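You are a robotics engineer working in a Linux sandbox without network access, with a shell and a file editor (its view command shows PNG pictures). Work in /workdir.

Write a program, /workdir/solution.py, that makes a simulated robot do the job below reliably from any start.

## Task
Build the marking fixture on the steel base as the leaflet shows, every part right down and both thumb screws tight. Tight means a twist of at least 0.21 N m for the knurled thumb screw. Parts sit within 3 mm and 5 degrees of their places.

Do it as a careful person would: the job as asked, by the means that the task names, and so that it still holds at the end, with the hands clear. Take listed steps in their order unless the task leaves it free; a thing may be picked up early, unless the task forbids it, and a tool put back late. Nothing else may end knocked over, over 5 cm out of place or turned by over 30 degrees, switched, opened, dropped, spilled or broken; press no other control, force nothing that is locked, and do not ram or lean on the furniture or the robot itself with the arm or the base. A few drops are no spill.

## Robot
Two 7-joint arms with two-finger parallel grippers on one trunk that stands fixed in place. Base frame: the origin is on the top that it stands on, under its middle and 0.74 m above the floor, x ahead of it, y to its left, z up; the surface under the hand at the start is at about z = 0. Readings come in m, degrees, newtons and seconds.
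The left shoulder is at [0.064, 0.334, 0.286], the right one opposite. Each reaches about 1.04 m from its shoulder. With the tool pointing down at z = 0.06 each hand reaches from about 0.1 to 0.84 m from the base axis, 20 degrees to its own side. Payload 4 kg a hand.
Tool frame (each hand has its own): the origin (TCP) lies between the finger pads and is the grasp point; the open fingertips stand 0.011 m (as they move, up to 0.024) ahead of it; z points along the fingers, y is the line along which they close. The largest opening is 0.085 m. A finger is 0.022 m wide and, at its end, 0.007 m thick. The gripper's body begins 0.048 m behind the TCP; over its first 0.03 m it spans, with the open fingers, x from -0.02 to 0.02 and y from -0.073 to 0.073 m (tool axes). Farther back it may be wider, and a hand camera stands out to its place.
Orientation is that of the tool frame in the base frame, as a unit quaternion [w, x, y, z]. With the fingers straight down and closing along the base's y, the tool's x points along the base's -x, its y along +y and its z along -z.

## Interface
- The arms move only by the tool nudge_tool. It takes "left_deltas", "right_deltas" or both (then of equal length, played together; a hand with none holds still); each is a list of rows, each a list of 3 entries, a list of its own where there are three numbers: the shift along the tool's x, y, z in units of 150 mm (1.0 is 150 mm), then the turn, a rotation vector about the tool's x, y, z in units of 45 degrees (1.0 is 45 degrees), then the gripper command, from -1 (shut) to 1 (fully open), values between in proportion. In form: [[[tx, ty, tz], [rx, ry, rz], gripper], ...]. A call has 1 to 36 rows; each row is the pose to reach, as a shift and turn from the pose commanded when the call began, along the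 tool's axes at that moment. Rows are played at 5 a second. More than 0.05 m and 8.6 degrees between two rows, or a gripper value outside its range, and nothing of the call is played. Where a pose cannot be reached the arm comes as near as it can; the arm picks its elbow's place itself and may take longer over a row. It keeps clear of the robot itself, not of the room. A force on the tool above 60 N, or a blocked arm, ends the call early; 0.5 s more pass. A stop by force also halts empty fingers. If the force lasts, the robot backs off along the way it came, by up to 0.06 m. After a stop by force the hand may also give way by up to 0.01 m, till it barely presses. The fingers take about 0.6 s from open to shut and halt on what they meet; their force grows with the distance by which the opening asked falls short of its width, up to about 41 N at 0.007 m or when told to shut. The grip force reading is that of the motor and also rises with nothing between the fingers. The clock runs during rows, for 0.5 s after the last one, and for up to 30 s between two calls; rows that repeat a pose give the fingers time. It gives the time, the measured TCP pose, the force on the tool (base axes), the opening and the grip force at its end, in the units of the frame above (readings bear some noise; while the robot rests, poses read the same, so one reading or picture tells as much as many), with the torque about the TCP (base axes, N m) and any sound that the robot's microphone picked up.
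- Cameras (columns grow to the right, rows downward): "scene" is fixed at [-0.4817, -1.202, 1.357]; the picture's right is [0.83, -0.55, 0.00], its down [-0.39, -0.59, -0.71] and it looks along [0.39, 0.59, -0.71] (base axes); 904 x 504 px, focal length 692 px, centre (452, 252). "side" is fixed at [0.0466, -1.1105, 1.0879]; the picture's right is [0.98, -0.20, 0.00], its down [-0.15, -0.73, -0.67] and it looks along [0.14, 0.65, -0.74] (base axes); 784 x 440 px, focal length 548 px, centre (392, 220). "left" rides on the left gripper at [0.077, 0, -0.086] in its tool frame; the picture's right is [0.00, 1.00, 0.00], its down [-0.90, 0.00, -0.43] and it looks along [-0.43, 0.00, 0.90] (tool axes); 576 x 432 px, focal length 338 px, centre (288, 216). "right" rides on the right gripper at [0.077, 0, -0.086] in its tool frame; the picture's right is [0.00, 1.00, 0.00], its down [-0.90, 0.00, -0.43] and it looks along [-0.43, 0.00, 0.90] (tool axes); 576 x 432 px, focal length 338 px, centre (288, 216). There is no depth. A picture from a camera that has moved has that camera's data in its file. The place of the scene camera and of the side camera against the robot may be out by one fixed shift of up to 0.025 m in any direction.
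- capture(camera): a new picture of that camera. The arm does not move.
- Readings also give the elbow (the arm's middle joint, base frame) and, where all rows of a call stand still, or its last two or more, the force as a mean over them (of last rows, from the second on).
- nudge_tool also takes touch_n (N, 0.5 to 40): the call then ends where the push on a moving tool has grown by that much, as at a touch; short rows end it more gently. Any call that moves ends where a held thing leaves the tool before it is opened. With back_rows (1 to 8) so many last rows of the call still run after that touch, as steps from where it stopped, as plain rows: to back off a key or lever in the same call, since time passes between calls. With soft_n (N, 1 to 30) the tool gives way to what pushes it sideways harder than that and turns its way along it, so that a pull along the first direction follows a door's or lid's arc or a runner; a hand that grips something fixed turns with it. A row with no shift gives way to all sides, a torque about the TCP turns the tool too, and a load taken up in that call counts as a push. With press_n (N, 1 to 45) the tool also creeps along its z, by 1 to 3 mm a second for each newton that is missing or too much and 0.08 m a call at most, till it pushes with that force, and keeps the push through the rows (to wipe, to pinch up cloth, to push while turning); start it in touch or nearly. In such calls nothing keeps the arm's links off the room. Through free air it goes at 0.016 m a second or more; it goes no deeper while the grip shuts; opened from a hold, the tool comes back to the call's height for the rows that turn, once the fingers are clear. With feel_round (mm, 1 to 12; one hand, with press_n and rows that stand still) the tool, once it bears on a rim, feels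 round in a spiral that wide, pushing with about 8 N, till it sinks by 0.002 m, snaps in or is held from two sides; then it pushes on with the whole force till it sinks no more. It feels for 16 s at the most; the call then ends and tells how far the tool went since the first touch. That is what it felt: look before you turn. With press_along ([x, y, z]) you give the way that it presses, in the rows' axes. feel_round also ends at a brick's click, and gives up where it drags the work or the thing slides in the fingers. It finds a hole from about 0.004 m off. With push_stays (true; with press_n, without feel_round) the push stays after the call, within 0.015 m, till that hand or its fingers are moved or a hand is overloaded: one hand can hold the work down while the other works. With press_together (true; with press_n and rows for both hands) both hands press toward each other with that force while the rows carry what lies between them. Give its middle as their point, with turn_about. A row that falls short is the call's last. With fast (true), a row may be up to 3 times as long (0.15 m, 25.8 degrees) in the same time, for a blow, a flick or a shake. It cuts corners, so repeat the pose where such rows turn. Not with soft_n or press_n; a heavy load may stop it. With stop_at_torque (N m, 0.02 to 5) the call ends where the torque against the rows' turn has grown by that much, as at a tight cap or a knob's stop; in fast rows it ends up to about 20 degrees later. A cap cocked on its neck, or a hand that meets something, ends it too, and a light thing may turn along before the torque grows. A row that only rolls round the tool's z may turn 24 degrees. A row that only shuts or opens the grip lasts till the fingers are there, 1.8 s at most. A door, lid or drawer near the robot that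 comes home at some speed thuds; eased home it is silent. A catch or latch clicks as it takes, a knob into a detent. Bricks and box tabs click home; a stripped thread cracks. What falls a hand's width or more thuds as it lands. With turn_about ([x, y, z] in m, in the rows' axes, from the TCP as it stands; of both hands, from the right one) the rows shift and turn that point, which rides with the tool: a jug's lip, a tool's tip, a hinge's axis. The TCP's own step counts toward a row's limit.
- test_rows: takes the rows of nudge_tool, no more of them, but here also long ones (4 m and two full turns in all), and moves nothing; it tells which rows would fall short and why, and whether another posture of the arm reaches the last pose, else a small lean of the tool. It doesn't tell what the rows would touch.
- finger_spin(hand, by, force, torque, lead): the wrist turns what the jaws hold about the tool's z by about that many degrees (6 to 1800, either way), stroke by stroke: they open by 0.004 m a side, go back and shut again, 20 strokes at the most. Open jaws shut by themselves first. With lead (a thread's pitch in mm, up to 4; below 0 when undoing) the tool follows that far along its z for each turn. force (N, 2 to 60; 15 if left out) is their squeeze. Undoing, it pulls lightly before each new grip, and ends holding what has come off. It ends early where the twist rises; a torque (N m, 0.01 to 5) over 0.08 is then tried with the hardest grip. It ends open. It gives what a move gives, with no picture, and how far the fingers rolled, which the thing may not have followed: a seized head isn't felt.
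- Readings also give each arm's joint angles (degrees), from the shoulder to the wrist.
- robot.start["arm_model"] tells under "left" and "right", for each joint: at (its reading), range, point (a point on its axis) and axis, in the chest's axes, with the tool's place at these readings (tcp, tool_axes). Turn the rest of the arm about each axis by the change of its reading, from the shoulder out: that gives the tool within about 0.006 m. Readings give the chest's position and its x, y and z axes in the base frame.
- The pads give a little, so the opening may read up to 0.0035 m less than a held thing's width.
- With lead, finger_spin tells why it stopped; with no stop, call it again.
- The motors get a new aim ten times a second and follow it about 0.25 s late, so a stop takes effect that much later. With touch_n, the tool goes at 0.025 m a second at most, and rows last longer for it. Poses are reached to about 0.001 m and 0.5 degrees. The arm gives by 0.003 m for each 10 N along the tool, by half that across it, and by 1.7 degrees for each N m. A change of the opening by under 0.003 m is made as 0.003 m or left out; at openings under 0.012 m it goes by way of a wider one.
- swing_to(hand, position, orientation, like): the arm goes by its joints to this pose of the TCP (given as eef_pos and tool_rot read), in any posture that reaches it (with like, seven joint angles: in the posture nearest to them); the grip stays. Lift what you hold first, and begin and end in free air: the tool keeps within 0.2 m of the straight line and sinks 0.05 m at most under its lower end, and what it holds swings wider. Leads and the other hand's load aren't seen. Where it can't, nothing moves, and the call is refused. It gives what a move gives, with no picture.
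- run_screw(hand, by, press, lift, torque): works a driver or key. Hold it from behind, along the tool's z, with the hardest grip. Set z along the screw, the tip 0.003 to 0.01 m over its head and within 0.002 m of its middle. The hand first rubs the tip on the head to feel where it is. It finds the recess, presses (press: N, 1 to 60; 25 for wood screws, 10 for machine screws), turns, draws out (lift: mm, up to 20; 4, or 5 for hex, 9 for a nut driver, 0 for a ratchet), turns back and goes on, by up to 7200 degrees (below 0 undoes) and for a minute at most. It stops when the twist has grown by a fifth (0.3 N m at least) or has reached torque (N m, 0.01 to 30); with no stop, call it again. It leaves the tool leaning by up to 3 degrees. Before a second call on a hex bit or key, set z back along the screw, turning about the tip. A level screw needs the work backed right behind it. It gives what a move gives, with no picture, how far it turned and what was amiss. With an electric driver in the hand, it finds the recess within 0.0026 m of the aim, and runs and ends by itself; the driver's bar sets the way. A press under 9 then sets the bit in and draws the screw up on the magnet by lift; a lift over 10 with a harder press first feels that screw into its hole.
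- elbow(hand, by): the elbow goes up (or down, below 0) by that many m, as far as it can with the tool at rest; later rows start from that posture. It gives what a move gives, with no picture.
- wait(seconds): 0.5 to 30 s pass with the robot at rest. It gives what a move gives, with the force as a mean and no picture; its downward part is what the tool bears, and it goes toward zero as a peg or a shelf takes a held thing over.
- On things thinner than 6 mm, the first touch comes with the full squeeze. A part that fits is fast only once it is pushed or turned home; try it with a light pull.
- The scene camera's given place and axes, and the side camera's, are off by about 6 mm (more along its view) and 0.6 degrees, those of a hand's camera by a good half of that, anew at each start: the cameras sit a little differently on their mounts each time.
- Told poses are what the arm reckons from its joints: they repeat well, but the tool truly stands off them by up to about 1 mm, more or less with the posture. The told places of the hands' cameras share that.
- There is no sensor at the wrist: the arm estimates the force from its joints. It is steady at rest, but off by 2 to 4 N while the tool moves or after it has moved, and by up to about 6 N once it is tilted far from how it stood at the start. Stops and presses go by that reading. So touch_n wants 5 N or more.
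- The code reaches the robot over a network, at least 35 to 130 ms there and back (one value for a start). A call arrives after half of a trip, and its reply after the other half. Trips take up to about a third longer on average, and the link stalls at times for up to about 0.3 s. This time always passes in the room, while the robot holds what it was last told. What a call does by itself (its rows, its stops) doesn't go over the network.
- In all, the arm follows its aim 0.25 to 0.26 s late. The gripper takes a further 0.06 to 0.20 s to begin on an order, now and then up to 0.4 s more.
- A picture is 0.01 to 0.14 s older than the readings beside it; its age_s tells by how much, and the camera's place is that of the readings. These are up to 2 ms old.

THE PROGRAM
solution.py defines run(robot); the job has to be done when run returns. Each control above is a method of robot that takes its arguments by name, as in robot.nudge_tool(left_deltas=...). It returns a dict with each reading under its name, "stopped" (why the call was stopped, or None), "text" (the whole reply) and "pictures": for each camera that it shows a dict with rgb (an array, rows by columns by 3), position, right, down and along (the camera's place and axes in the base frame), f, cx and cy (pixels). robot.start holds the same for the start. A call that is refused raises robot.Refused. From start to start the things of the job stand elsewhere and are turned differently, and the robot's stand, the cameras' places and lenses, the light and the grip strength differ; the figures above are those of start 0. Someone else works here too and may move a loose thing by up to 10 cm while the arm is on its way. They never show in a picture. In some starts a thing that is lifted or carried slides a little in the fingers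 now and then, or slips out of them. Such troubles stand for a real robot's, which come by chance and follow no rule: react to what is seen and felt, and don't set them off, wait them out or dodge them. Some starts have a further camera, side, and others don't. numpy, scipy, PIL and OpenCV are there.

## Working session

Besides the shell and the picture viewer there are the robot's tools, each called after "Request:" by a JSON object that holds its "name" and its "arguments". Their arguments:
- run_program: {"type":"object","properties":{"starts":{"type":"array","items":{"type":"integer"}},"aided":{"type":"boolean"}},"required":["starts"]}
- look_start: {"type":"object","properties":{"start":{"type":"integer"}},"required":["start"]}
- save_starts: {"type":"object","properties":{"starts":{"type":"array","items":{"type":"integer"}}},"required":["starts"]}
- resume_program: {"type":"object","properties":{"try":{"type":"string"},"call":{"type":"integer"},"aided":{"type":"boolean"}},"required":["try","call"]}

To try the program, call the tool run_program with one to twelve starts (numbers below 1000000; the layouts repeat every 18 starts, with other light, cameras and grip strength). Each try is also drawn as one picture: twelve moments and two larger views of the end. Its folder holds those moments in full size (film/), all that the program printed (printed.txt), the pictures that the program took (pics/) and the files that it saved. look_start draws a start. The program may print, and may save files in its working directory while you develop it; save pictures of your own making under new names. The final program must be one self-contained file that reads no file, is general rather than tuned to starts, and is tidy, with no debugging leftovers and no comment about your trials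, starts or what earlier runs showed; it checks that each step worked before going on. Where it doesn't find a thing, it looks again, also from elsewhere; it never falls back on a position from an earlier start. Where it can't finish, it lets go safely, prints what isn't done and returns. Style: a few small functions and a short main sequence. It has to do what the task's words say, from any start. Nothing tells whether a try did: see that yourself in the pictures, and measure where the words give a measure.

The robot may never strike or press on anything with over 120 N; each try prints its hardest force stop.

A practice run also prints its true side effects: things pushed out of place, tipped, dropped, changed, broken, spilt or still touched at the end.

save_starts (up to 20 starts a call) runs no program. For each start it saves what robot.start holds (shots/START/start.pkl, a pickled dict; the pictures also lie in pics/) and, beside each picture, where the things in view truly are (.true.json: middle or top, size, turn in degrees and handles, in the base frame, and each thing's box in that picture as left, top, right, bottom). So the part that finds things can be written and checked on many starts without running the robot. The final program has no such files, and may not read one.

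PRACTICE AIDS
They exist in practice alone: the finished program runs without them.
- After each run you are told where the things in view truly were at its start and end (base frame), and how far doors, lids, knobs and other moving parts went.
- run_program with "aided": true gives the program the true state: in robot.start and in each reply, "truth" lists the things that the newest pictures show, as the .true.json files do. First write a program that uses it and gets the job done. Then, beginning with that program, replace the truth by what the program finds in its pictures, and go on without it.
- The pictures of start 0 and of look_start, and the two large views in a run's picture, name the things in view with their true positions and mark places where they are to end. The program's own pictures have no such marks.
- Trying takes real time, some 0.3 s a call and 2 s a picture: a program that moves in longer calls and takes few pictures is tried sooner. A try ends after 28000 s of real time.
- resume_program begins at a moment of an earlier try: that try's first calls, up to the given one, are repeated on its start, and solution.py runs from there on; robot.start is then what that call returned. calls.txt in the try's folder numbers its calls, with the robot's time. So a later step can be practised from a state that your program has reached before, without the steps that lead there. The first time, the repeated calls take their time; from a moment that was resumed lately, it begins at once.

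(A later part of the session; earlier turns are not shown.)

```bash
cd /workdir; for s in 8 9; do echo == $s; ls runs/018_start$s; cat runs/018_start$s/printed.txt | tail -5; cat runs/018_start$s/trace.txt; tail -3 runs/018_start$s/calls.txt; done; echo; cat runs/018_start1/trace.txt | cut -c1-220
```

```text
== 8
calls.txt
film
film.png
pics
printed.txt
solution.py
trace.txt
 cal [t123 v18 cpu5] left True [292.7  45.5  -0.3] [ 1.2 -0.4  1.1  9.3 -1.8  2. ]
 cal [t162 v22 cpu5] right True [291.   44.5   0.8] [ -1.2   1.3  -0.1 -11.3  -2.5   2.4]
70 161.4 s swing_to
71 162.5 s wait
72 162.5 s capture
== 9
calls.txt
film
film.png
pics
printed.txt
solution.py
trace.txt
 cal [t135 v18 cpu5] left True [290.3 -56.1  -0.9] [ 1.6 -3.5  1.3  6.7 -2.7 -0.6]
 cal [t176 v22 cpu5] right True [292.2 -55.7   0.4] [-0.2 -1.2  1.7  1.4 -1.1  2.6]
71 174.6 s swing_to
72 175.7 s wait
73 175.8 s capture

 cal [t122 v18 cpu5] left True [290.   44.2   0.2] [ 3.5 -0.2 -1.9  0.2 -4.8 11.5]
 cal [t161 v22 cpu6] right True [292.1  44.3   1.6] [-2.  -1.6  3.1  0.3 -0.7  2.1]
 update [t161 v22 cpu64] 12 new ['leaflet [625. -21. 137.] t0 h7 r0.70', 'beam shield [ 292. -187.   50.] t0 h92 r0.86', 'nest plate [382. 284.  17.] t0 h82 r0.74', 'spigot block [375. 426.   8.] t0 h89 r0.79', 'screw bl
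STEP dowel (-42, 108) [t161 v22 cpu64]
 update [t217 v25 cpu67] 3 new ['dowel [ 212. -337.   16.] t0 h0 r0.83', 'dowel [375.   7.  15.] t0 h-0 r0.69'] doubt []
 part dowel [ 212. -337.   16.] t0 h0 r0.83 
 move [t217 v25 cpu75] direct C1.39 left g0.96 c0.38/0.05 lean5/5
  hover 0.76 [-1.9  1.4 -0. ]
  held 0.46 [-0.3  0.1 -0.6] [ 0.  0. -0.]
  press {'feel_round': 4} [-0.6 -1.  -0.2] [2.  0.3 0.6] ank and bears again, or is held from two sides
  seated 0.68 [-0.5 -0.4  0.3]
 done 
STEP dowel (-42, -108) [t278 v28 cpu75]
 update [t310 v31 cpu81] 3 new ['brass pin [425. 115.  19.] t0 h-0 r0.84', 'brass pin [462.  80.  20.] t0 h0 r0.83', 'dowel [371.   2.  16.] t0 h0 r0.67'] doubt []
 part dowel [371.   2.  16.] t0 h0 r0.67 
 move [t310 v31 cpu83] direct C1.10 right g0.95 c0.09/0.06 lean10/10
  hover 0.73 [-0.   0.2  0. ]
  held 0.55 [-0.2  0.  -0.4] [ 0.   0.3 -0. ]
  press {'feel_round': 4} [ 1.2 -0.6 -1. ] [2.5 1.7 1.7] ank and bears again, or is held from two sides
  seated 0.8 [ 0.3  0.6 -0.4]
 done 
STEP nest plate (-28, 0) [t352 v34 cpu83]
 update [t373 v37 cpu94] 3 new ['nest plate [386. 286.  18.] t0 h82 r0.79', 'brass pin [456.  77.  15.] t0 h-0 r0.67', 'brass pin [431. 358.  19.] t0 h0 r0.59'] doubt ['brass pin [462.  80.  20.] t0 h0 r-0.01']
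 part nest plate [386. 286.  18.] t0 h82 r0.79 err [-1.3 -0.4  0.7] true tilt 0 yaw -7.0
 move [t373 v37 cpu95] direct C1.27 left g1.25 c0.00/0.02 lean0/0
  hover 0.96 [ 0.  -0.9  0.2]
  held 0.91 [ 0.1 -0.9 -0.1] [ 0.   0.1 -0.2]
  press {'feel_round': 4} [ 1.3 -1.4 -1.1] [ 0.3  0.3 -2.4] ank and bears again, or is held from two sides
  seated 0.94 [ 1.2 -0.3  0.1]
 done err [-2.   0.7  0.2] true tilt 0 yaw -90.0
STEP thumb screw (-28, 135) [t417 v40 cpu95]
 update [t449 v43 cpu99] 3 new ['thumb screw [ 280. -439.   15.] t90 h54 r0.77'] doubt []
 part thumb screw [ 280. -439.   15.] t90 h54 r0.77 err [-0.6  0.6  1.5] true tilt 90 yaw 145.0
 move [t449 v43 cpu101] direct C1.85 right g0.74 c0.48/0.62 lean45/45
  hover 0.7 [-0.1 -0.4 -0.3]
  held 0.69 [ 2.6  0.  -0.2] [-0.1  3.8  0. ]
  press {'feel_round': 4} [ 3.4  0.1 -3.2] [-1.5 -0.9  7.7] 
  seated 0.71 [ 0.3  0.3 -0.8]
 done err [ 0.7 -0.5  1.8] true tilt 0 yaw -177.0
  spin right [0. 0. 0. 0. 0. 0. 0. 0. 0. 0. 0. 0. 0. 0. 0. 0. 0. 0. 0. 0. 0. 0. 0. 0.]
  hover 0.62 [ 0.2  0.2 -0. ]
  spun -119.2 [263.9 179.9  68.2] [1.9 2.  2. ] ['fingers rolled: 1000.0']
   STOP the twist at the wrist rose to the torque asked for
  spun -83.1 [264.5 179.8  67. ] [-0.9  1.6  0.6] ['fingers rolled: 716.0', 'stopped: the twist at the wrist rose to the torque asked for']
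STEP thumb screw (-28, -135) [t654 v47 cpu102]
 update [t680 v50 cpu105] 3 new ['thumb screw [ 534. -357.   15.] t90 h-65 r0.74'] doubt []
 part thumb screw [ 534. -357.   15.] t90 h-65 r0.74 err [-0.2 -0.2  1.4] true tilt 90 yaw -155.0
 move [t680 v50 cpu109] ASIDE C0.83 right g0.74 c0.07/0.03 lean0/0
  hover 0.67 [ 0.2 -0.4 -0.3]
 update [t751 v55 cpu112] 3 new ['thumb screw [ 563. -479.   16.] t90 h-179 r0.68'] doubt []
 part thumb screw [ 563. -479.   16.] t90 h-179 r0.68 err [-0.9 -0.1  1.6] true tilt 90 yaw 1.0
 move [t751 v55 cpu112] direct C1.62 right g0.74 c0.44/0.43 lean45/45
  hover 0.62 [ 1.9 -0.1 -0.2]
   STOP stopped (right hand): the held thing left the tool; the commanded pose is now the measured one
   POSTURE [-28.  56. -23.  68. -13.  92.  94.] [-11.  59. -23.  71. -13. 105.  65.]
thumb screw: stopped (right hand): the held thing left the tool; the commanded pose is now the measured one
  LOST at [ 0.503 -0.288  0.136] from [ 0.564 -0.459  0.015] to [ 0.264 -0.091  0.02 ] 0.0
  seated 0.26 [ 0.5  0.9 -1. ]
 update [t796 v60 cpu116] 3 new [] doubt ['thumb screw [ 513. -328.   20.] t0 h0 r0.04']
 update [t820 v63 cpu121] 3 new ['thumb screw [538. -95.  15.] t90 h-5 r0.55'] doubt []
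 update [t841 v66 cpu126] 3 new ['brass pin [461.  81.  19.] t0 h-0 r0.79'] doubt ['brass pin [456.  77.  15.] t0 h-0 r0.14']
 update [t869 v68 cpu130] 2 new [] doubt []
 update [t897 v71 cpu135] 3 new ['thumb screw [755. -96.  15.] t90 h109 r0.57'] doubt []
 update [t912 v71 cpu136] 0 new [] doubt []
 update [t969 v83 cpu162] 12 new ['brass pin [460.  77.  21.] t0 h-0 r0.67'] doubt ['spigot [189. 411.  12.] t0 h-0 r0.39', 'brass pin [461.  81.  19.] t0 h-0 r0.55', 'brass pin [431. 358.  19.] t0 h0 r0.43']
 update [t1014 v86 cpu171] 3 new [] doubt []
 update [t1056 v89 cpu175] 3 new [] doubt []
 update [t1094 v92 cpu181] 3 new ['thumb screw [ 554. -189.   25.] t0 h-2 r0.57'] doubt []
 update [t1120 v95 cpu186] 3 new [] doubt []
 update [t1144 v97 cpu191] 2 new [] doubt []
 update [t1215 v109 cpu217] 12 new ['brass pin [426. 359.  24.] t0 h0 r0.60'] doubt ['spigot [646. 347.  11.] t0 h-2 r0.50', 'spigot [189. 411.  12.] t0 h-0 r0.54', 'brass pin [431. 358.  19.] t0 h0 r0.47']
 update [t1258 v112 cpu224] 3 new ['thumb screw [530.  34.  23.] t0 h-1 r0.55'] doubt []
 update [t1284 v115 cpu231] 3 new ['thumb screw [ 552. -174.   14.] t90 h-8 r0.62'] doubt []
 update [t1317 v118 cpu239] 3 new ['spigot [ 623. -538.   22.] t153 h-60 r0.66', 'thumb screw [524.  26.  23.] t0 h-2 r0.62'] doubt []
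 update [t1338 v121 cpu246] 3 new [] doubt []
 update [t1370 v124 cpu257] 3 new ['brass pin [449. 102.   9.] t90 h-146 r0.74'] doubt ['brass pin [460.  77.  21.] t0 h-0 r0.33']
FAILED no thumb screw is to be seen
Not finished: no thumb screw is to be seen
END [t1383 v124 cpu257]
```

```bash
cd /workdir && free -m; cat /sys/fs/cgroup/memory.max 2>/dev/null; cat /sys/fs/cgroup/memory.events 2>/dev/null; for s in 0 2 3 4; do echo == $s; grep -v -E '^ (cal|update)|^  (hover|spin|spun)|twist at the' runs/018_start$s/trace.txt | cut -c1-150 | sed 's/ank and bears again, or is held from two sides/sank/' | grep -v -E "^  (press|held|seated)|^ done" ; done
```

```text
               total        used        free      shared  buff/cache   available
Mem:            3984         352        3628          13         228        3632
Swap:              0           0           0
== 0
   POSTURE [ 38.   1.  10. 134. -20.  46.  44.] [ 14.   1. -14. 133. -20.  45.  43.]
STEP dowel (-42, 108) [t173 v22 cpu66]
 part dowel [ 411. -446.   15.] t0 h-0 r0.72 
 move [t229 v25 cpu74] direct C0.79 right g0.77 c0.01/0.01 lean0/0
STEP dowel (-42, -108) [t280 v28 cpu75]
 part dowel [ 376. -485.   15.] t0 h-0 r0.58 
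 move [t306 v31 cpu86] direct C2.08 right g1.38 c0.24/0.45 lean30/30
STEP nest plate (-28, 0) [t361 v34 cpu86]
 part nest plate [275.  91.  18.] t0 h90 r0.89 err [-1.5  1.2  0.5] true tilt 0 yaw 0.0
 move [t382 v37 cpu96] direct C1.44 left g1.25 c0.01/0.19 lean0/0
STEP thumb screw (-28, 135) [t435 v40 cpu96]
 part thumb screw [ 223. -647.   15.] t90 h-12 r0.69 err [ 0.  -0.5  0.8] true tilt 90 yaw 79.0
 move [t467 v43 cpu101] direct C1.65 right g0.74 c0.47/0.44 lean45/45
   REFUSED it found no way there; nothing moved [-90.  51. -20.  79.  -6.  91. 150.] [ 35.  34.  -3. 112. -35.  69. -30.]
STEP thumb screw (-28, -135) [t673 v47 cpu101]
 part thumb screw [ 444. -579.   15.] t90 h-63 r0.69 err [-1.2 -0.6  0.6] true tilt 90 yaw -154.0
 move [t707 v50 cpu108] direct C2.16 right g0.74 c0.69/0.72 lean30/60
END [t751 v53 cpu109]
== 2
STEP dowel (-42, 108) [t180 v22 cpu64]
   POSTURE [-24.  -2.  18. 141.   4.  45. -21.] [-38.  -2.   4. 141.   3.  44. -20.]
 part dowel [ 158. -427.   15.] t0 h-0 r0.84 
 move [t236 v25 cpu80] direct C1.99 left g1.11 c0.79/0.10 lean15/15
STEP dowel (-42, -108) [t301 v28 cpu80]
 part dowel [ 565. -376.   15.] t0 h0 r0.82 
 move [t324 v31 cpu89] direct C1.16 right g0.96 c0.10/0.10 lean5/5
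STEP nest plate (-28, 0) [t369 v34 cpu89]
 part nest plate [354. 194.  16.] t0 h91 r0.91 err [-0.8  0.3 -0.6] true tilt 0 yaw 1.0
 move [t394 v37 cpu95] direct C1.34 left g1.25 c0.03/0.06 lean0/0
STEP thumb screw (-28, 135) [t452 v40 cpu96]
 part thumb screw [ 264. -538.   15.] t90 h17 r0.74 err [ 0.4 -0.2  0.7] true tilt 90 yaw 107.0
 move [t483 v43 cpu101] direct C1.71 right g0.74 c0.45/0.52 lean45/45
STEP thumb screw (-28, -135) [t688 v47 cpu102]
 part thumb screw [ 244. -420.   15.] t90 h68 r0.69 err [ 0.4 -0.5  0.6] true tilt 90 yaw 66.0
 move [t723 v50 cpu108] ASIDE C1.24 right g0.74 c0.17/0.32 lean20/20
   STOP stopped in row 7 (right hand): the force on the tool changed by as much as was asked; the commanded pose now lies on the row's lin
 part thumb screw [ 266. -607.   11.] t72 h-94 r0.73 err [ 0.1 -0.1  1.3] true tilt 70 yaw 71.0
 move [t782 v55 cpu112] direct C1.41 right g0.74 c0.42/0.24 lean42/30
STEP spigot (-28, 70) [t984 v59 cpu113]
   POSTURE [ 57.  -0.  -2. 138.  -1.  48. -72.] [ 73.  -1.  14. 139.  -0.  48. -73.]
 part spigot [104. 180.   9.] t0 h1 r0.80 err [-1.4  1.3 -2. ] true tilt 0 yaw 86.0
 move [t1004 v62 cpu119] direct C1.06 right g0.86 c0.19/0.02 lean0/0
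STEP spigot (-28, 0) [t1056 v65 cpu119]
   POSTURE [-11.   1.   3. 138.   7.  51. 111.] [  4.   1.  18. 138.   6.  51. 112.]
 part spigot [191. 441.   9.] t0 h0 r0.70 err [-0.9  1.  -1.9] true tilt 0 yaw 61.0
 move [t1090 v68 cpu131] direct C1.81 right g1.07 c0.64/0.10 lean15/15
STEP spigot (-28, -70) [t1149 v71 cpu131]
 part spigot [432. 486.   9.] t0 h-3 r0.81 err [-1.4  0.8 -1.6] true tilt 0 yaw -94.0
 move [t1186 v74 cpu138] direct C1.50 left g1.07 c0.20/0.23 lean15/15
STEP brass pin (-8, 41) [t1226 v77 cpu138]
 part brass pin [95. 82. 17.] t0 h-0 r0.79 err [-1.6  0.7 -1.9] true tilt 0 yaw -141.0
 move [t1249 v80 cpu144] direct C0.90 right g0.71 c0.19/0.00 lean0/0
STEP brass pin (-8, -29) [t1295 v83 cpu144]
 part brass pin [490. 133.  17.] t0 h-0 r0.77 err [-0.9  0.3 -2.4] true tilt 0 yaw -96.0
 move [t1322 v86 cpu151] direct C0.74 left g0.60 c0.01/0.12 lean0/0
STEP brass pin (-8, -99) [t1369 v89 cpu151]
 part brass pin [564. 337.  17.] t0 h-0 r0.79 err [-1.4  0.7 -1.8] true tilt 0 yaw -91.0
 move [t1396 v92 cpu158] direct C0.76 left g0.60 c0.00/0.16 lean0/0
STEP grooved post (45, 120) [t1457 v95 cpu158]
 part grooved post [ 450. -440.   46.] t0 h92 r0.82 err [ 0.2 -0.8  0.5] true tilt 0 yaw 92.0
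 move [t1482 v98 cpu161] direct C0.39 right g0.28 c0.02/0.09 lean0/0
STEP grooved post (45, -120) [t1526 v101 cpu161]
 part grooved post [ 447. -380.   47.] t0 h-88 r0.84 err [0.5 0.2 0.9] true tilt 0 yaw -88.0
 move [t1544 v104 cpu163] direct C0.33 right g0.28 c0.01/0.04 lean0/0
STEP beam shield (45, 0) [t1602 v107 cpu164]
 part beam shield [ 360. -288.   48.] t0 h100 r0.89 err [ 0.5  0.1 -0.5] true tilt 0 yaw -79.0
 move [t1618 v110 cpu166] direct C0.31 right g0.28 c0.02/0.01 lean0/0
The fixture is built.
END [t1686 v113 cpu166]
== 3
STEP dowel (-42, 108) [t177 v22 cpu66]
 part dowel [ 416. -196.   16.] t0 h0 r0.84 
 move [t230 v25 cpu83] direct C0.88 right g0.77 c0.00/0.11 lean0/0
STEP dowel (-42, -108) [t300 v28 cpu83]
 part dowel [ 421. -116.   16.] t0 h0 r0.82 
 move [t322 v31 cpu103] direct C0.81 right g0.77 c0.00/0.04 lean0/0
STEP nest plate (-28, 0) [t379 v34 cpu104]
 part nest plate [379. 251.  18.] t0 h89 r0.71 err [ 0.5 -0.7  1.3] true tilt 0 yaw 1.0
 move [t403 v37 cpu120] direct C1.27 left g1.25 c0.01/0.02 lean0/0
STEP thumb screw (-28, 135) [t454 v40 cpu120]
 part thumb screw [ 474. -356.   15.] t90 h154 r0.66 err [-1.3  0.1  0.8] true tilt 90 yaw 68.0
 move [t486 v43 cpu127] direct C2.30 right g1.09 c0.36/0.85 lean33/60
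   REFUSED it found no way there; nothing moved [-21.  35.  10. 100. -37.  69. -67.] [ 39.  47.  11. 100. -68.  78. 149.]
STEP thumb screw (-28, -135) [t708 v47 cpu128]
   POSTURE [ -35.    2.   -8.  142.   -8.   48. -114.] [ -45.    2.  -18.  141.   -7.   49. -115.]
   POSTURE [-16.   1. -26. 140.   2.  42.   4.] [  8.   0.  -1. 140.   2.  42.   5.]
   POSTURE [-25.  -1. -15. 142.  -2.  43. -63.] [-37.  -1. -27. 142.  -2.  43. -63.]
 part thumb screw [ 311. -368.   28.] t0 h-1 r0.77 err [-1.7  0.1  3.8] true tilt 0 yaw -95.0
 move [t835 v62 cpu150] direct C0.90 right g0.74 c0.13/0.03 lean5/5
STEP spigot (-28, 70) [t1071 v66 cpu151]
 part spigot [184. 476.  11.] t0 h-4 r0.59 err [ 1.  -0.9 -0.1] true tilt 0 yaw -123.0
 move [t1129 v72 cpu181] ASIDE C1.12 left g0.74 c0.23/0.16 lean22/22
 part spigot [608. 271.  12.] t0 h-1 r0.64 err [-0.4 -0.9  1.1] true tilt 0 yaw 1.0
 move [t1209 v77 cpu190] direct C1.09 left g1.08 c0.00/0.01 lean0/0
STEP spigot (-28, 0) [t1255 v80 cpu190]
 part spigot [572. 359.  11.] t0 h-2 r0.60 err [-0.6 -1.5  0.4] true tilt 0 yaw 173.0
 move [t1281 v83 cpu197] direct C1.09 left g1.08 c0.00/0.01 lean0/0
STEP spigot (-28, -70) [t1334 v86 cpu198]
 part spigot [309. 511.  12.] t0 h2 r0.74 err [ 0.1 -2.3  0.9] true tilt 0 yaw -95.0
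 move [t1366 v89 cpu207] direct C1.13 left g0.95 c0.10/0.08 lean0/0
STEP brass pin (-8, 41) [t1411 v92 cpu207]
 part brass pin [408.  82.  20.] t0 h0 r0.63 err [-2.4 -0.1  1. ] true tilt 0 yaw -139.0
 move [t1431 v95 cpu217] direct C0.72 left g0.71 c0.00/0.00 lean0/0
STEP brass pin (-8, -29) [t1475 v98 cpu217]
   POSTURE [ 52.  -2.  -4. 139.  -3.  44. -54.] [ 67.  -2.  10. 140.  -2.  44. -55.]
 part brass pin [ 93. 410.  21.] t0 h0 r0.68 err [1.1 0.1 1.6] true tilt 0 yaw 145.0
 move [t1526 v104 cpu227] direct C1.70 left g0.60 c0.62/0.49 lean45/45
STEP brass pin (-8, -99) [t1574 v107 cpu227]
 part brass pin [122. 160.  21.] t0 h0 r0.65 err [ 1.5 -0.5  2.1] true tilt 0 yaw -77.0
 move [t1719 v125 cpu242] direct C0.84 right g0.60 c0.19/0.04 lean5/5
FAILED no brass pin is to be seen
STEP grooved post (45, 120) [t1925 v155 cpu252]
 part grooved post [ 386. -434.   47.] t0 h86 r0.80 err [-1.6  1.4  1.3] true tilt 0 yaw 85.0
 move [t1947 v158 cpu255] direct C0.44 right g0.28 c0.02/0.14 lean0/0
STEP grooved post (45, -120) [t1997 v161 cpu255]
 part grooved post [ 391. -374.   47.] t0 h-95 r0.80 err [-1.2  0.9  0.9] true tilt 0 yaw -95.0
 move [t2018 v164 cpu257] direct C0.32 right g0.28 c0.02/0.01 lean0/0
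STEP beam shield (45, 0) [t2060 v167 cpu258]
 part beam shield [ 282. -234.   49.] t0 h72 r0.90 err [-1.3  0.3 -0.1] true tilt 0 yaw -108.0
 move [t2084 v170 cpu261] direct C0.49 right g0.28 c0.18/0.03 lean5/5
The fixture is built.
END [t2144 v173 cpu261]
== 4
STEP dowel (-42, 108) [t179 v22 cpu71]
 part dowel [ 214. -414.   16.] t0 h0 r0.86 
 move [t238 v25 cpu86] direct C1.53 left g0.95 c0.51/0.06 lean10/10
STEP dowel (-42, -108) [t292 v28 cpu87]
 part dowel [ 553. -177.   16.] t0 h-0 r0.83 
 move [t322 v31 cpu100] direct C1.11 left g0.77 c0.18/0.16 lean0/0
STEP nest plate (-28, 0) [t384 v34 cpu100]
 part nest plate [377. 184.  17.] t0 h91 r0.93 err [ 0.7 -0.9  0.2] true tilt 0 yaw 1.0
 move [t399 v37 cpu109] direct C1.35 left g1.25 c0.01/0.09 lean0/0
STEP thumb screw (-28, 135) [t445 v40 cpu110]
 part thumb screw [ 402. -522.   15.] t90 h92 r0.73 err [-0.1  0.3  1.2] true tilt 90 yaw 3.0
 move [t474 v43 cpu118] direct C2.09 right g0.94 c0.65/0.51 lean47/45
STEP thumb screw (-28, -135) [t707 v47 cpu118]
 part thumb screw [ 381. -368.   27.] t0 h-1 r0.77 err [-0.6 -0.2  3.4] true tilt 0 yaw -96.0
 move [t738 v50 cpu125] direct C0.90 right g0.74 c0.03/0.14 lean5/5
   REFUSED it found no way there; nothing moved [  6. -14.   1. 118.   9.  59.   9.] [ 50. -11.  20. 120.   4.  98. 145.]
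   REFUSED it found no way there; nothing moved [ 27. -13.  10. 119.   6.  78.  78.] [ 50. -11.  20. 120.   4.  98. 145.]
   REFUSED it found no way there; nothing moved [ 38. -12.  14. 120.   5.  88. 111.] [ 50. -11.  20. 120.   4.  98. 145.]
   POSTURE [ 99.  -2. -19. 136.   3.  47.  45.] [110.  -2.  -9. 136.   4.  47.  44.]
FAILED no thumb screw is to be seen
Not finished: no thumb screw is to be seen
END [t1391 v122 cpu230]
```

```bash
cd /workdir && for s in 5 6 7 11; do echo == $s; grep -v -E '^ (cal)|^  (hover|spin|spun)|twist at the|POSTURE' runs/018_start$s/trace.txt | cut -c1-170 | sed 's/ank and bears again, or is held from two sides/sank/' | awk '/^STEP/{if(bad)printf "%s",buf; buf="";bad=0} {buf=buf $0 "\n"} /FAILED|LOST|not |REFUSED|NOWAY|ASIDE/{bad=1} END{if(bad)printf "%s",buf}' ; done
```

```text
== 5
STEP thumb screw (-28, -135) [t653 v47 cpu104]
 update [t686 v50 cpu108] 3 new ['thumb screw [ 597. -343.   15.] t90 h152 r0.69'] doubt []
 part thumb screw [ 597. -343.   15.] t90 h152 r0.69 err [-0.7 -0.   0.7] true tilt 90 yaw 64.0
 move [t686 v50 cpu109] direct C1.67 right g0.74 c0.48/0.44 lean45/45
   STOP stopped (right hand): the held thing left the tool; the commanded pose is now the measured one
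   SOUND ['heard: thud']
thumb screw: stopped (right hand): the held thing left the tool; the commanded pose is now the measured one
  LOST at [ 0.591 -0.29   0.133] from [ 0.607 -0.325  0.015] to [ 0.262 -0.14   0.02 ] 0.0
  seated 0.0 [0. 0. 0.]
 update [t732 v55 cpu113] 3 new ['thumb screw [ 578. -268.   20.] t180 h-178 r0.76'] doubt ['thumb screw [ 573. -328.   20.] t0 h0 r0.03']
 update [t761 v58 cpu118] 3 new ['thumb screw [ 577. -269.   21.] t180 h176 r0.74'] doubt []
 part thumb screw [ 577. -269.   21.] t180 h176 r0.74 err [-0.8 -0.3  0.9] true tilt 180 yaw -105.0
thumb screw: there is no room to take the thumb screw
 update [t787 v61 cpu124] 3 new ['thumb screw [ 577. -269.   21.] t180 h-178 r0.76'] doubt []
 part thumb screw [ 577. -269.   21.] t180 h-178 r0.76 err [-0.9  0.1  0.9] true tilt 180 yaw -105.0
thumb screw: there is no room to take the thumb screw
 update [t816 v64 cpu128] 3 new ['thumb screw [ 577. -269.   21.] t180 h180 r0.73'] doubt []
 part thumb screw [ 577. -269.   21.] t180 h180 r0.73 err [-0.5  0.1  0.9] true tilt 180 yaw -105.0
thumb screw: there is no room to take the thumb screw
 update [t848 v67 cpu132] 3 new ['thumb screw [ 577. -269.   21.] t180 h179 r0.76'] doubt []
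 part thumb screw [ 577. -269.   21.] t180 h179 r0.76 err [-0.9 -0.2  0.7] true tilt 180 yaw -105.0
thumb screw: there is no room to take the thumb screw
 update [t876 v70 cpu137] 3 new ['thumb screw [ 577. -269.   21.] t180 h-178 r0.75'] doubt []
 part thumb screw [ 577. -269.   21.] t180 h-178 r0.75 err [-0.6  0.3  0.7] true tilt 180 yaw -105.0
thumb screw: there is no room to take the thumb screw
 update [t900 v73 cpu142] 3 new ['thumb screw [ 578. -269.   21.] t180 h-177 r0.74'] doubt []
 part thumb screw [ 578. -269.   21.] t180 h-177 r0.74 err [-0.1  0.2  1.4] true tilt 180 yaw -105.0
thumb screw: there is no room to take the thumb screw
 update [t931 v76 cpu146] 3 new ['thumb screw [ 577. -269.   21.] t180 h-177 r0.77'] doubt []
 part thumb screw [ 577. -269.   21.] t180 h-177 r0.77 err [-0.8 -0.3  1.1] true tilt 180 yaw -105.0
thumb screw: there is no room to take the thumb screw
FAILED the thumb screw could not be seated
Not finished: the thumb screw could not be seated
END [t939 v76 cpu147]
== 6
STEP thumb screw (-28, -135) [t690 v47 cpu99]
 update [t721 v50 cpu103] 3 new ['thumb screw [ 401. -348.   18.] t99 h-94 r0.68'] doubt []
 part thumb screw [ 401. -348.   18.] t99 h-94 r0.68 err [-0.5  1.   0.5] true tilt 104 yaw 89.0
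 move [t721 v50 cpu105] ASIDE C0.98 right g0.74 c0.23/0.01 lean9/0
   STOP stopped in row 7 (right hand): the force on the tool changed by as much as was asked; the commanded pose now lies on the row's lin
 update [t788 v55 cpu108] 3 new ['thumb screw [ 397. -605.   11.] t69 h-130 r0.73'] doubt []
 part thumb screw [ 397. -605.   11.] t69 h-130 r0.73 err [-0.4  0.1  1.3] true tilt 70 yaw 13.0
 move [t788 v55 cpu109] direct C1.48 right g0.74 c0.50/0.24 lean39/30
  held 0.78 [ 0.4 -0.2 -3. ] [ 0.  -1.6  0. ]
  press {'feel_round': 4} [ 1.   0.6 -4.1] [-0.3 -1.   0.2] sank
  seated 0.87 [ 0.3  0.2 -4.8]
 update [t850 v61 cpu114] 3 new [] doubt []
 update [t877 v64 cpu118] 3 new [] doubt []
 update [t898 v67 cpu122] 3 new [] doubt []
 update [t928 v70 cpu127] 3 new ['thumb screw [ 541. -134.   22.] t0 h-2 r0.66'] doubt []
 update [t955 v73 cpu131] 3 new ['thumb screw [ 554. -339.   20.] t170 h179 r0.56'] doubt []
 update [t1031 v85 cpu134] 12 new [] doubt []
 update [t1051 v88 cpu138] 3 new [] doubt []
 update [t1072 v91 cpu142] 3 new [] doubt []
 update [t1098 v94 cpu146] 3 new [] doubt []
 update [t1125 v97 cpu150] 3 new [] doubt []
 update [t1151 v100 cpu155] 3 new [] doubt []
 update [t1219 v112 cpu166] 12 new [] doubt []
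 update [t1259 v115 cpu171] 3 new [] doubt []
 update [t1267 v115 cpu172] 0 new [] doubt []
 update [t1289 v118 cpu175] 3 new [] doubt []
 update [t1320 v121 cpu179] 3 new ['thumb screw [ 551. -255.   19.] t180 h-180 r0.58'] doubt []
 update [t1355 v124 cpu184] 3 new [] doubt []
FAILED no thumb screw is to be seen
Not finished: no thumb screw is to be seen
END [t1363 v124 cpu184]
== 7
STEP thumb screw (-28, 135) [t465 v40 cpu92]
 update [t496 v43 cpu98] 3 new ['thumb screw [ 471. -537.   14.] t90 h127 r0.57'] doubt []
 part thumb screw [ 471. -537.   14.] t90 h127 r0.57 err [-2.4  1.2  0.4] true tilt 90 yaw 50.0
 move [t496 v43 cpu99] ASIDE C0.78 right g0.74 c0.04/0.00 lean0/0
 update [t552 v48 cpu102] 3 new ['thumb screw [ 434. -683.   10.] t73 h-117 r0.71'] doubt []
 part thumb screw [ 434. -683.   10.] t73 h-117 r0.71 err [0.6 0.2 0.2] true tilt 70 yaw 28.0
 move [t552 v48 cpu102] direct C1.42 right g0.74 c0.43/0.25 lean43/30
  held 0.7 [ 0.9 -0.3  0.6] [-0.1 -1.1 -0. ]
  press {'feel_round': 4} [-0.3  0.7 -0.9] [ 0.8 -2.5  0.5] sank
  seated 0.71 [-0.8  1.  -2. ]
 done err [ 0.5 -0.8  0.8] true tilt 0 yaw -60.0
STEP spigot (-28, 0) [t1065 v65 cpu116]
   REFUSED it found no way there; nothing moved [  0. -30.   0.  55.   0.  95.   0.] [ 33.  -0.  22.  60. -44.  46.   7.]
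 update [t1100 v68 cpu121] 3 new ['spigot [ 91. 216.  10.] t0 h1 r0.74', 'spigot [316. 349.  13.] t0 h3 r0.73'] doubt []
 part spigot [ 91. 216.  10.] t0 h1 r0.74 err [-1.5 -0.1 -0.8] true tilt 0 yaw 136.0
 move [t1100 v68 cpu125] direct C1.48 right g0.95 c0.49/0.04 lean5/5
   NOWAY [0.042] [ 166.   36.   -4.  131.   20.   66. -170.] [[  0. -30.   0.  55.   0.  95.   0.]]
spigot: the left arm cannot get out of the way
 update [t1127 v72 cpu130] 3 new ['spigot [ 91. 216.  10.] t0 h-3 r0.82'] doubt []
 part spigot [ 91. 216.  10.] t0 h-3 r0.82 err [-1.4 -0.2 -1.1] true tilt 0 yaw 136.0
 move [t1127 v72 cpu133] direct C1.49 right g0.95 c0.50/0.04 lean5/5
spigot: the spigot is not in the hand
 update [t1200 v77 cpu138] 3 new ['spigot [114. 271.  12.] t28 h-119 r0.71'] doubt []
 update [t1222 v80 cpu144] 3 new ['spigot [114. 271.  11.] t28 h-2 r0.64'] doubt []
 part spigot [114. 271.  11.] t28 h-2 r0.64 err [-1.1 -0.2 -1.5] true tilt 29 yaw 139.0
 move [t1222 v80 cpu146] direct C1.86 right g0.95 c0.87/0.04 lean32/5
   REFUSED it found no way there; nothing moved [  65.   35.  -29.  107. -111.  -18.  -52.] [ 38.  13.  -5. 127.   4.  45.  14.]
   REFUSED it found no way there; nothing moved [  65.   35.  -29.  107. -111.  -18.  -52.] [ 52.  24. -17. 117. -53.  13. -19.]
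   REFUSED it found no way there; nothing moved [  65.   35.  -29.  107. -111.  -18.  -52.] [ 59.  30. -23. 112. -82.  -2. -35.]
   NOWAY [0.02] [  65.   35.  -29.  107. -111.  -18.  -52.] [[ 38.  13.  -5. 127.   4.  45.  14.]]
spigot: the right arm finds no clear way
  seated 0.0 [0. 0. 0.]
 update [t1303 v85 cpu153] 3 new ['spigot [321. 350.  10.] t0 h2 r0.80'] doubt []
 part spigot [321. 350.  10.] t0 h2 r0.80 err [-1.   0.2 -0.9] true tilt 0 yaw -20.0
 move [t1303 v85 cpu156] direct C1.28 left g0.95 c0.14/0.19 lean5/5
  held 0.87 [ 2.3 -0.4  1. ] [ 0.1 -0.2 -0. ]
  press {'feel_round': 4} [-0.6  0.2  2.1] [3.8 8.4 9.7] 
  seated 0.81 [-0.4  1.1  2. ]
 done err [ 0.2 -1.7 -0.8] true tilt 0 yaw -142.0
STEP spigot (-28, -70) [t1361 v88 cpu156]
 update [t1383 v91 cpu166] 3 new ['spigot [115. 271.  12.] t28 h-121 r0.66'] doubt []
 part spigot [115. 271.  12.] t28 h-121 r0.66 err [-0.9 -0.6 -1. ] true tilt 29 yaw 139.0
 move [t1383 v91 cpu169] direct C1.90 right g1.08 c0.72/0.11 lean38/10
   REFUSED it found no way there; nothing moved [  0. -30.   0.  55.   0.  95.   0.] [  43.    4.   29.   70. -113.   43.  -11.]
   REFUSED it found no way there; nothing moved [ 23. -13.  15.  62. -56.  69.  -6.] [  43.    4.   29.   70. -113.   43.  -11.]
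   REFUSED it found no way there; nothing moved [  90.   31.    7.  114. -130.    4.  -40.] [-15.  20. -53. 128.  19.  52. -21.]
   REFUSED it found no way there; nothing moved [  90.   31.    7.  114. -130.    4.  -40.] [ 37.  26. -23. 121. -55.  28. -31.]
  held 0.87 [-0.4  0.2  1.3] [-0.2 -0.7 -0. ]
  press {'feel_round': 4} [-0.1  1.1  0.6] [11.   8.7  3.5] 
  seated 0.9 [0.2 1.  1.2]
 done err [ 1.4 -0.8  1. ] true tilt 0 yaw -109.0
STEP brass pin (-8, -29) [t1534 v100 cpu177]
   REFUSED it found no way there; nothing moved [ -1. -30.   0.  55.  -1.  95.   1.] [ 23.  -4.  15.  66. -86. 106. -24.]
   REFUSED it found no way there; nothing moved [ 13. -17.   8.  60. -42. 100. -12.] [ 23.  -4.  15.  66. -86. 106. -24.]
 update [t1565 v103 cpu179] 3 new ['brass pin [105.   9.  19.] t0 h-0 r0.78'] doubt []
 part brass pin [105.   9.  19.] t0 h-0 r0.78 err [-0.8 -1.1 -0.3] true tilt 0 yaw 178.0
 move [t1565 v103 cpu184] direct C0.89 right g0.54 c0.22/0.13 lean15/15
  held 0.0 [-0. -0.  0.] [ 0.  0. -0.]
  press {'feel_round': 4} [-0.5  0.8 -0.7] [ 1.4 -1.8 -1.8] sank
  seated 0.84 [-0.4  0.3 -6.1]
 update [t1635 v109 cpu187] 3 new ['grooved post [ 386. -468.   46.] t0 h94 r0.61', 'brass pin [427. 124.  17.] t42 h-121 r0.66'] doubt ['grooved post [ 384. -465.   48.]
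 update [t1668 v112 cpu188] 3 new ['brass pin [430. 136.  19.] t0 h0 r0.78'] doubt []
 part brass pin [430. 136.  19.] t0 h0 r0.78 err [-0.9 -0.4  0. ] true tilt 0 yaw -65.0
 move [t1668 v112 cpu193] direct C0.79 left g0.60 c0.00/0.19 lean0/0
  held 0.22 [-0.7 -0.1  0.1] [-0.   0.6  0. ]
  press {'feel_round': 4} [ 5.5 -0.8 20.8] [-1.1  1.8  8. ] 
  press {} [ 5.9 -1.1 20.8] [-1.5  2.2  9.6] 
  held 0.15 [-0.3 -0.1 -0.1] [-0.   0.1  0. ]
  press {'feel_round': 6} [ 1.9  5.2 20.1] [-5.2  2.   9.4] 
  press {} [ 1.9  5.1 20. ] [-5.1  1.7  9.1] 
  held 0.18 [ 0.8 -0.   0.5] [-0.  -0.2 -0. ]
  press {'feel_round': 8} [ 2.7  4.9 19.2] [-1.9  0.1  6.8] 
  press {} [ 2.8  4.7 19.2] [-1.9  0.4  8.6] 
brass pin: the brass pin does not go in
  seated 0.0 [0. 0. 0.]
 update [t1794 v120 cpu195] 3 new ['brass pin [429. 136.  19.] t0 h0 r0.79'] doubt []
 part brass pin [429. 136.  19.] t0 h0 r0.79 err [-1.1 -0.8 -0.2] true tilt 0 yaw -64.0
 move [t1794 v120 cpu200] direct C0.79 left g0.60 c0.00/0.19 lean0/0
   STOP stopped in row 5 (left hand): the held thing left the tool; the commanded pose is now the measured one
brass pin: the brass pin is not in the hand
  LOST at [0.428 0.137 0.077] from [ 0.429  0.137 -0.   ] to [ 0.283 -0.185  0.017] 0.0
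  seated 0.0 [0. 0. 0.]
 update [t1848 v125 cpu202] 3 new ['brass pin [454. 129.   5.] t90 h-109 r0.63'] doubt ['brass pin [428. 137.  19.] t0 h0 r0.04']
 update [t1869 v128 cpu205] 3 new [] doubt []
 update [t1894 v131 cpu207] 3 new ['brass pin [454. 128.   6.] t90 h-106 r0.72'] doubt []
 part brass pin [454. 128.   6.] t90 h-106 r0.72 err [-1.2 -0.7 -0.6] true tilt 90 yaw -107.0
 move [t1894 v131 cpu212] ASIDE C0.97 left g0.86 c0.10/0.01 lean0/0
 update [t1949 v136 cpu216] 3 new ['brass pin [619. 327.   5.] t90 h-91 r0.72'] doubt []
 part brass pin [619. 327.   5.] t90 h-91 r0.72 err [-0.6  0.1 -1. ] true tilt 90 yaw -90.0
brass pin: there is no room to take the brass pin
 update [t1982 v139 cpu225] 3 new ['brass pin [619. 328.   4.] t90 h92 r0.71'] doubt []
 part brass pin [619. 328.   4.] t90 h92 r0.71 err [-0.6  0.8 -1.5] true tilt 90 yaw -90.0
brass pin: there is no room to take the brass pin
 update [t2010 v142 cpu233] 3 new ['brass pin [619. 327.   5.] t90 h-90 r0.73'] doubt []
 part brass pin [619. 327.   5.] t90 h-90 r0.73 err [-0.9  0.5 -0.9] true tilt 90 yaw -90.0
brass pin: there is no room to take the brass pin
 update [t2040 v145 cpu244] 3 new ['brass pin [619. 328.   5.] t90 h-85 r0.66'] doubt []
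 part brass pin [619. 328.   5.] t90 h-85 r0.66 err [-0.9  0.7 -1.2] true tilt 90 yaw -90.0
brass pin: there is no room to take the brass pin
FAILED the brass pin could not be seated
STEP brass pin (-8, -99) [t2040 v145 cpu249]
 update [t2075 v148 cpu253] 3 new ['brass pin [619. 327.   5.] t90 h-90 r0.73'] doubt []
 part brass pin [619. 327.   5.] t90 h-90 r0.73 err [-1.1  0.4 -0.9] true tilt 90 yaw -90.0
brass pin: there is no room to take the brass pin
 update [t2112 v151 cpu265] 3 new ['brass pin [620. 327.   4.] t90 h-90 r0.71'] doubt []
 part brass pin [620. 327.   4.] t90 h-90 r0.71 err [-0.5  0.5 -1.6] true tilt 90 yaw -90.0
brass pin: there is no room to take the brass pin
 update [t2143 v154 cpu276] 3 new ['brass pin [619. 327.   6.] t90 h-101 r0.72'] doubt []
 part brass pin [619. 327.   6.] t90 h-101 r0.72 err [-1.1 -0.   0.4] true tilt 90 yaw -90.0
 move [t2143 v154 cpu284] ASIDE C0.48 left g0.44 c0.04/0.00 lean0/0
 update [t2209 v159 cpu286] 3 new ['brass pin [600. 308.   6.] t90 h-159 r0.73'] doubt []
 part brass pin [600. 308.   6.] t90 h-159 r0.73 err [-1.3 -0.1  0.5] true tilt 90 yaw -180.0
 move [t2209 v159 cpu294] ASIDE C0.46 left g0.44 c0.02/0.00 lean0/0
 update [t2286 v164 cpu298] 3 new ['brass pin [601. 306.   5.] t90 h14 r0.70'] doubt []
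 part brass pin [601. 306.   5.] t90 h14 r0.70 err [ 0.3 -0.7 -0.7] true tilt 90 yaw -180.0
brass pin: there is no room to take the brass pin
 update [t2314 v167 cpu308] 3 new ['brass pin [600. 307.   6.] t90 h170 r0.71'] doubt []
 part brass pin [600. 307.   6.] t90 h170 r0.71 err [-0.8 -0.3 -0.1] true tilt 90 yaw -180.0
 move [t2314 v167 cpu315] ASIDE C0.49 left g0.44 c0.05/0.01 lean0/0
 update [t2371 v172 cpu318] 3 new ['brass pin [616. 315.   6.] t90 h-144 r0.56'] doubt []
 part brass pin [616. 315.   6.] t90 h-144 r0.56 err [-0.   1.8 -0.1] true tilt 90 yaw -135.0
 move [t2371 v172 cpu326] ASIDE C0.51 left g0.44 c0.05/0.02 lean0/0
 update [t2449 v177 cpu329] 3 new ['brass pin [587. 314.   6.] t90 h137 r0.74'] doubt []
 part brass pin [587. 314.   6.] t90 h137 r0.74 err [-0.8 -0.8 -0. ] true tilt 90 yaw -45.0
 move [t2449 v177 cpu337] ASIDE C0.49 left g0.44 c0.03/0.02 lean0/0
FAILED the brass pin could not be seated
== 11
STEP dowel (-42, 108) [t163 v22 cpu66]
 update [t213 v25 cpu69] 3 new ['dowel [ 142. -341.   16.] t0 h0 r0.76'] doubt []
 part dowel [ 142. -341.   16.] t0 h0 r0.76 
 move [t213 v25 cpu84] ASIDE C1.71 right g0.40 c0.79/0.52 lean50/50
   REFUSED it found no way there; nothing moved [-96.  42. -50. 134.   7.  61. 140.] [-78.  30. -21. 103.  13.  89.  -8.]
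   STOP stopped in row 6 (right hand): the force on the tool changed by as much as was asked; the commanded pose now lies on the row's lin
 update [t304 v30 cpu87] 3 new ['dowel [ 191. -623.   17.] t0 h0 r0.78'] doubt []
 part dowel [ 191. -623.   17.] t0 h0 r0.78 
 move [t304 v30 cpu93] direct C0.78 right g0.77 c0.00/0.00 lean0/0
  held 0.23 [-0.1  0.  -0.1] [ 0.  0. -0.]
  press {'feel_round': 4} [ 0.   1.1 -0.4] [1.2 0.6 0.8] sank
  seated 0.67 [0.3 0.3 0.4]
 done 
STEP thumb screw (-28, 135) [t522 v45 cpu112]
 update [t547 v48 cpu117] 3 new ['thumb screw [ 486. -468.   16.] t90 h79 r0.73'] doubt []
 part thumb screw [ 486. -468.   16.] t90 h79 r0.73 err [-0.2  0.5  2.4] true tilt 90 yaw 170.0
 move [t547 v48 cpu120] direct C2.18 right g0.74 c0.67/0.78 lean33/60
  held 0.39 [ 1.4  0.1 -0.5] [-0.  0.  0.]
  press {'feel_round': 4} [ 1.5 -1.1  2.6] [-1.1 -1.5 -2.4] sank
  seated 0.63 [-0.5  1.2 -4.1]
 update [t614 v54 cpu125] 3 new ['thumb screw [ 471. -336.   16.] t90 h74 r0.72'] doubt []
 part thumb screw [ 471. -336.   16.] t90 h74 r0.72 err [ 0.5 -0.3  2.2] true tilt 90 yaw 167.0
thumb screw: there is no room to take the thumb screw
 update [t639 v57 cpu131] 3 new ['thumb screw [ 471. -336.   16.] t90 h75 r0.70'] doubt []
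 part thumb screw [ 471. -336.   16.] t90 h75 r0.70 err [ 0.2 -0.1  2.3] true tilt 90 yaw 167.0
thumb screw: there is no room to take the thumb screw
 update [t674 v60 cpu137] 3 new [] doubt []
 update [t708 v63 cpu141] 3 new ['thumb screw [ 471. -336.   16.] t90 h76 r0.72'] doubt []
 part thumb screw [ 471. -336.   16.] t90 h76 r0.72 err [ 0.  -0.   2.4] true tilt 90 yaw 167.0
 move [t708 v63 cpu142] ASIDE C1.05 right g0.74 c0.29/0.02 lean0/0
   STOP stopped in row 6 (right hand): the force on the tool changed by as much as was asked; the commanded pose now lies on the row's lin
 update [t769 v68 cpu146] 3 new ['thumb screw [ 521. -502.   16.] t90 h-45 r0.70'] doubt []
 part thumb screw [ 521. -502.   16.] t90 h-45 r0.70 err [-1.1 -1.   2.2] true tilt 90 yaw 136.0
 move [t769 v68 cpu147] direct C1.80 right g0.74 c0.31/0.76 lean30/60
  held 0.59 [-1.6  0.2 -0.1] [-0.  -1.7 -0. ]
thumb screw: the thumb screw is not in the hand
  LOST at [0.217 0.028 0.041] from [ 0.537 -0.485  0.016] to [0.214 0.029 0.019] 0.0155
  seated 0.62 [-0.1  0.7 -3.8]
 done err [-0.  -0.6  2.4] true tilt 0 yaw -109.0
STEP thumb screw (-28, -135) [t989 v72 cpu147]
 update [t1026 v75 cpu152] 3 new [] doubt []
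 update [t1043 v78 cpu156] 3 new [] doubt []
 update [t1081 v81 cpu160] 3 new [] doubt []
 update [t1113 v84 cpu164] 3 new [] doubt []
 update [t1137 v87 cpu169] 3 new ['thumb screw [528. -95.  19.] t0 h2 r0.57'] doubt []
 update [t1215 v99 cpu182] 12 new [] doubt ['thumb screw [528. -95.  19.] t0 h2 r0.39']
 update [t1253 v102 cpu186] 3 new ['thumb screw [ 515. -324.   25.] t0 h-1 r0.55'] doubt []
 update [t1280 v105 cpu191] 3 new [] doubt []
 update [t1298 v108 cpu195] 3 new [] doubt []
 update [t1340 v111 cpu200] 3 new ['thumb screw [ 526. -327.   17.] t90 h-106 r0.63'] doubt []
 update [t1381 v114 cpu204] 3 new ['thumb screw [ 526. -119.   26.] t0 h1 r0.62'] doubt []
 update [t1456 v126 cpu214] 12 new [] doubt ['thumb screw [ 526. -119.   26.] t0 h1 r0.46']
 update [t1492 v129 cpu217] 3 new [] doubt []
 update [t1524 v132 cpu221] 3 new [] doubt []
 update [t1549 v135 cpu226] 3 new [] doubt []
 update [t1578 v138 cpu230] 3 new ['thumb screw [ 279. -233.   20.] t0 h1 r0.61'] doubt []
 update [t1608 v141 cpu233] 3 new [] doubt []
FAILED no thumb screw is to be seen
Not finished: no thumb screw is to be seen
END [t1616 v141 cpu233]
```

```bash
cd /workdir && for s in 3 4; do echo == $s; grep -v -E '^ (cal)|^  (hover|spin|spun)|twist at the|POSTURE' runs/018_start$s/trace.txt | cut -c1-170 | sed 's/ank and bears again, or is held from two sides/sank/' | awk '/^STEP/{if(bad)printf "%s",buf; buf="";bad=0} {buf=buf $0 "\n"} /FAILED|LOST/{bad=1} END{if(bad)printf "%s",buf}' | head -20 ; done; grep -h seated runs/018_start*/trace.txt | awk '{print $2}' | sort -n | tr '\n' ' '
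```

```text
== 3
STEP brass pin (-8, -99) [t1574 v107 cpu227]
 update [t1607 v110 cpu228] 3 new [] doubt []
 update [t1687 v122 cpu233] 12 new ['brass pin [123. 164.  28.] t0 h-0 r0.84'] doubt []
 update [t1719 v125 cpu235] 3 new ['brass pin [122. 160.  21.] t0 h0 r0.65'] doubt []
 part brass pin [122. 160.  21.] t0 h0 r0.65 err [ 1.5 -0.5  2.1] true tilt 0 yaw -77.0
 move [t1719 v125 cpu242] direct C0.84 right g0.60 c0.19/0.04 lean5/5
  held 0.33 [ 0.2 -0.   0.1] [-0.  -0.1 -0. ]
  press {'feel_round': 4} [ 0.8  3.  -1.4] [-2.1 -0.7  3.8] 
  seated 0.72 [ 0.1 -1.  -5. ]
 update [t1802 v131 cpu243] 3 new [] doubt []
 update [t1856 v143 cpu248] 12 new [] doubt []
 update [t1925 v155 cpu252] 12 new [] doubt []
FAILED no brass pin is to be seen
== 4
STEP thumb screw (-28, -135) [t707 v47 cpu118]
 update [t738 v50 cpu122] 3 new ['thumb screw [ 381. -368.   27.] t0 h-1 r0.77'] doubt []
 part thumb screw [ 381. -368.   27.] t0 h-1 r0.77 err [-0.6 -0.2  3.4] true tilt 0 yaw -96.0
 move [t738 v50 cpu125] direct C0.90 right g0.74 c0.03/0.14 lean5/5
  held 0.56 [ 0.3  0.  -3.5] [-0.   0.8  0. ]
  press {'feel_round': 4} [ 0.8  0.2 -2.2] [ 0.1  2.1 -0.5] sank
  seated 0.84 [ 1.6  1.2 -5.5]
 update [t797 v56 cpu130] 3 new [] doubt []
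 update [t823 v59 cpu134] 3 new [] doubt []
 update [t855 v62 cpu135] 3 new [] doubt []
 update [t881 v65 cpu140] 3 new [] doubt []
 update [t918 v68 cpu140] 3 new [] doubt []
   REFUSED it found no way there; nothing moved [  6. -14.   1. 118.   9.  59.   9.] [ 50. -11.  20. 120.   4.  98. 145.]
   REFUSED it found no way there; nothing moved [ 27. -13.  10. 119.   6.  78.  78.] [ 50. -11.  20. 120.   4.  98. 145.]
   REFUSED it found no way there; nothing moved [ 38. -12.  14. 120.   5.  88. 111.] [ 50. -11.  20. 120.   4.  98. 145.]
 update [t995 v80 cpu160] 12 new [] doubt ['spigot [551. 373.  13.] t0 h1 r0.55']
 update [t1038 v83 cpu169] 3 new [] doubt []
 update [t1070 v86 cpu177] 3 new [] doubt []
 update [t1104 v89 cpu184] 3 new [] doubt []
 update [t1130 v92 cpu190] 3 new [] doubt []
0.0 0.0 0.0 0.0 finished: the the the 0.26 0.46 0.5 0.55 0.56 0.58 0.6 0.61 0.62 0.62 0.62 0.63 0.63 0.64 0.66 0.67 0.67 0.67 0.68 0.68 0.7 0.7 0.71 0.71 0.71 0.71 0.71 0.71 0.71 0.72 0.72 0.72 0.72 0.72 0.72 0.73 0.73 0.73 0.74 0.74 0.74 0.74 0.75 0.76 0.76 0.77 0.77 0.77 0.77 0.77 0.78 0.79 0.79 0.79 0.8 0.8 0.8 0.81 0.81 0.82 0.82 0.84 0.84 0.84 0.85 0.86 0.86 0.87 0.88 0.89 0.89 0.9 0.9 0.92 0.92 0.92 0.92 0.93 0.93 0.94 0.94 0.95 0.95 0.96 
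```

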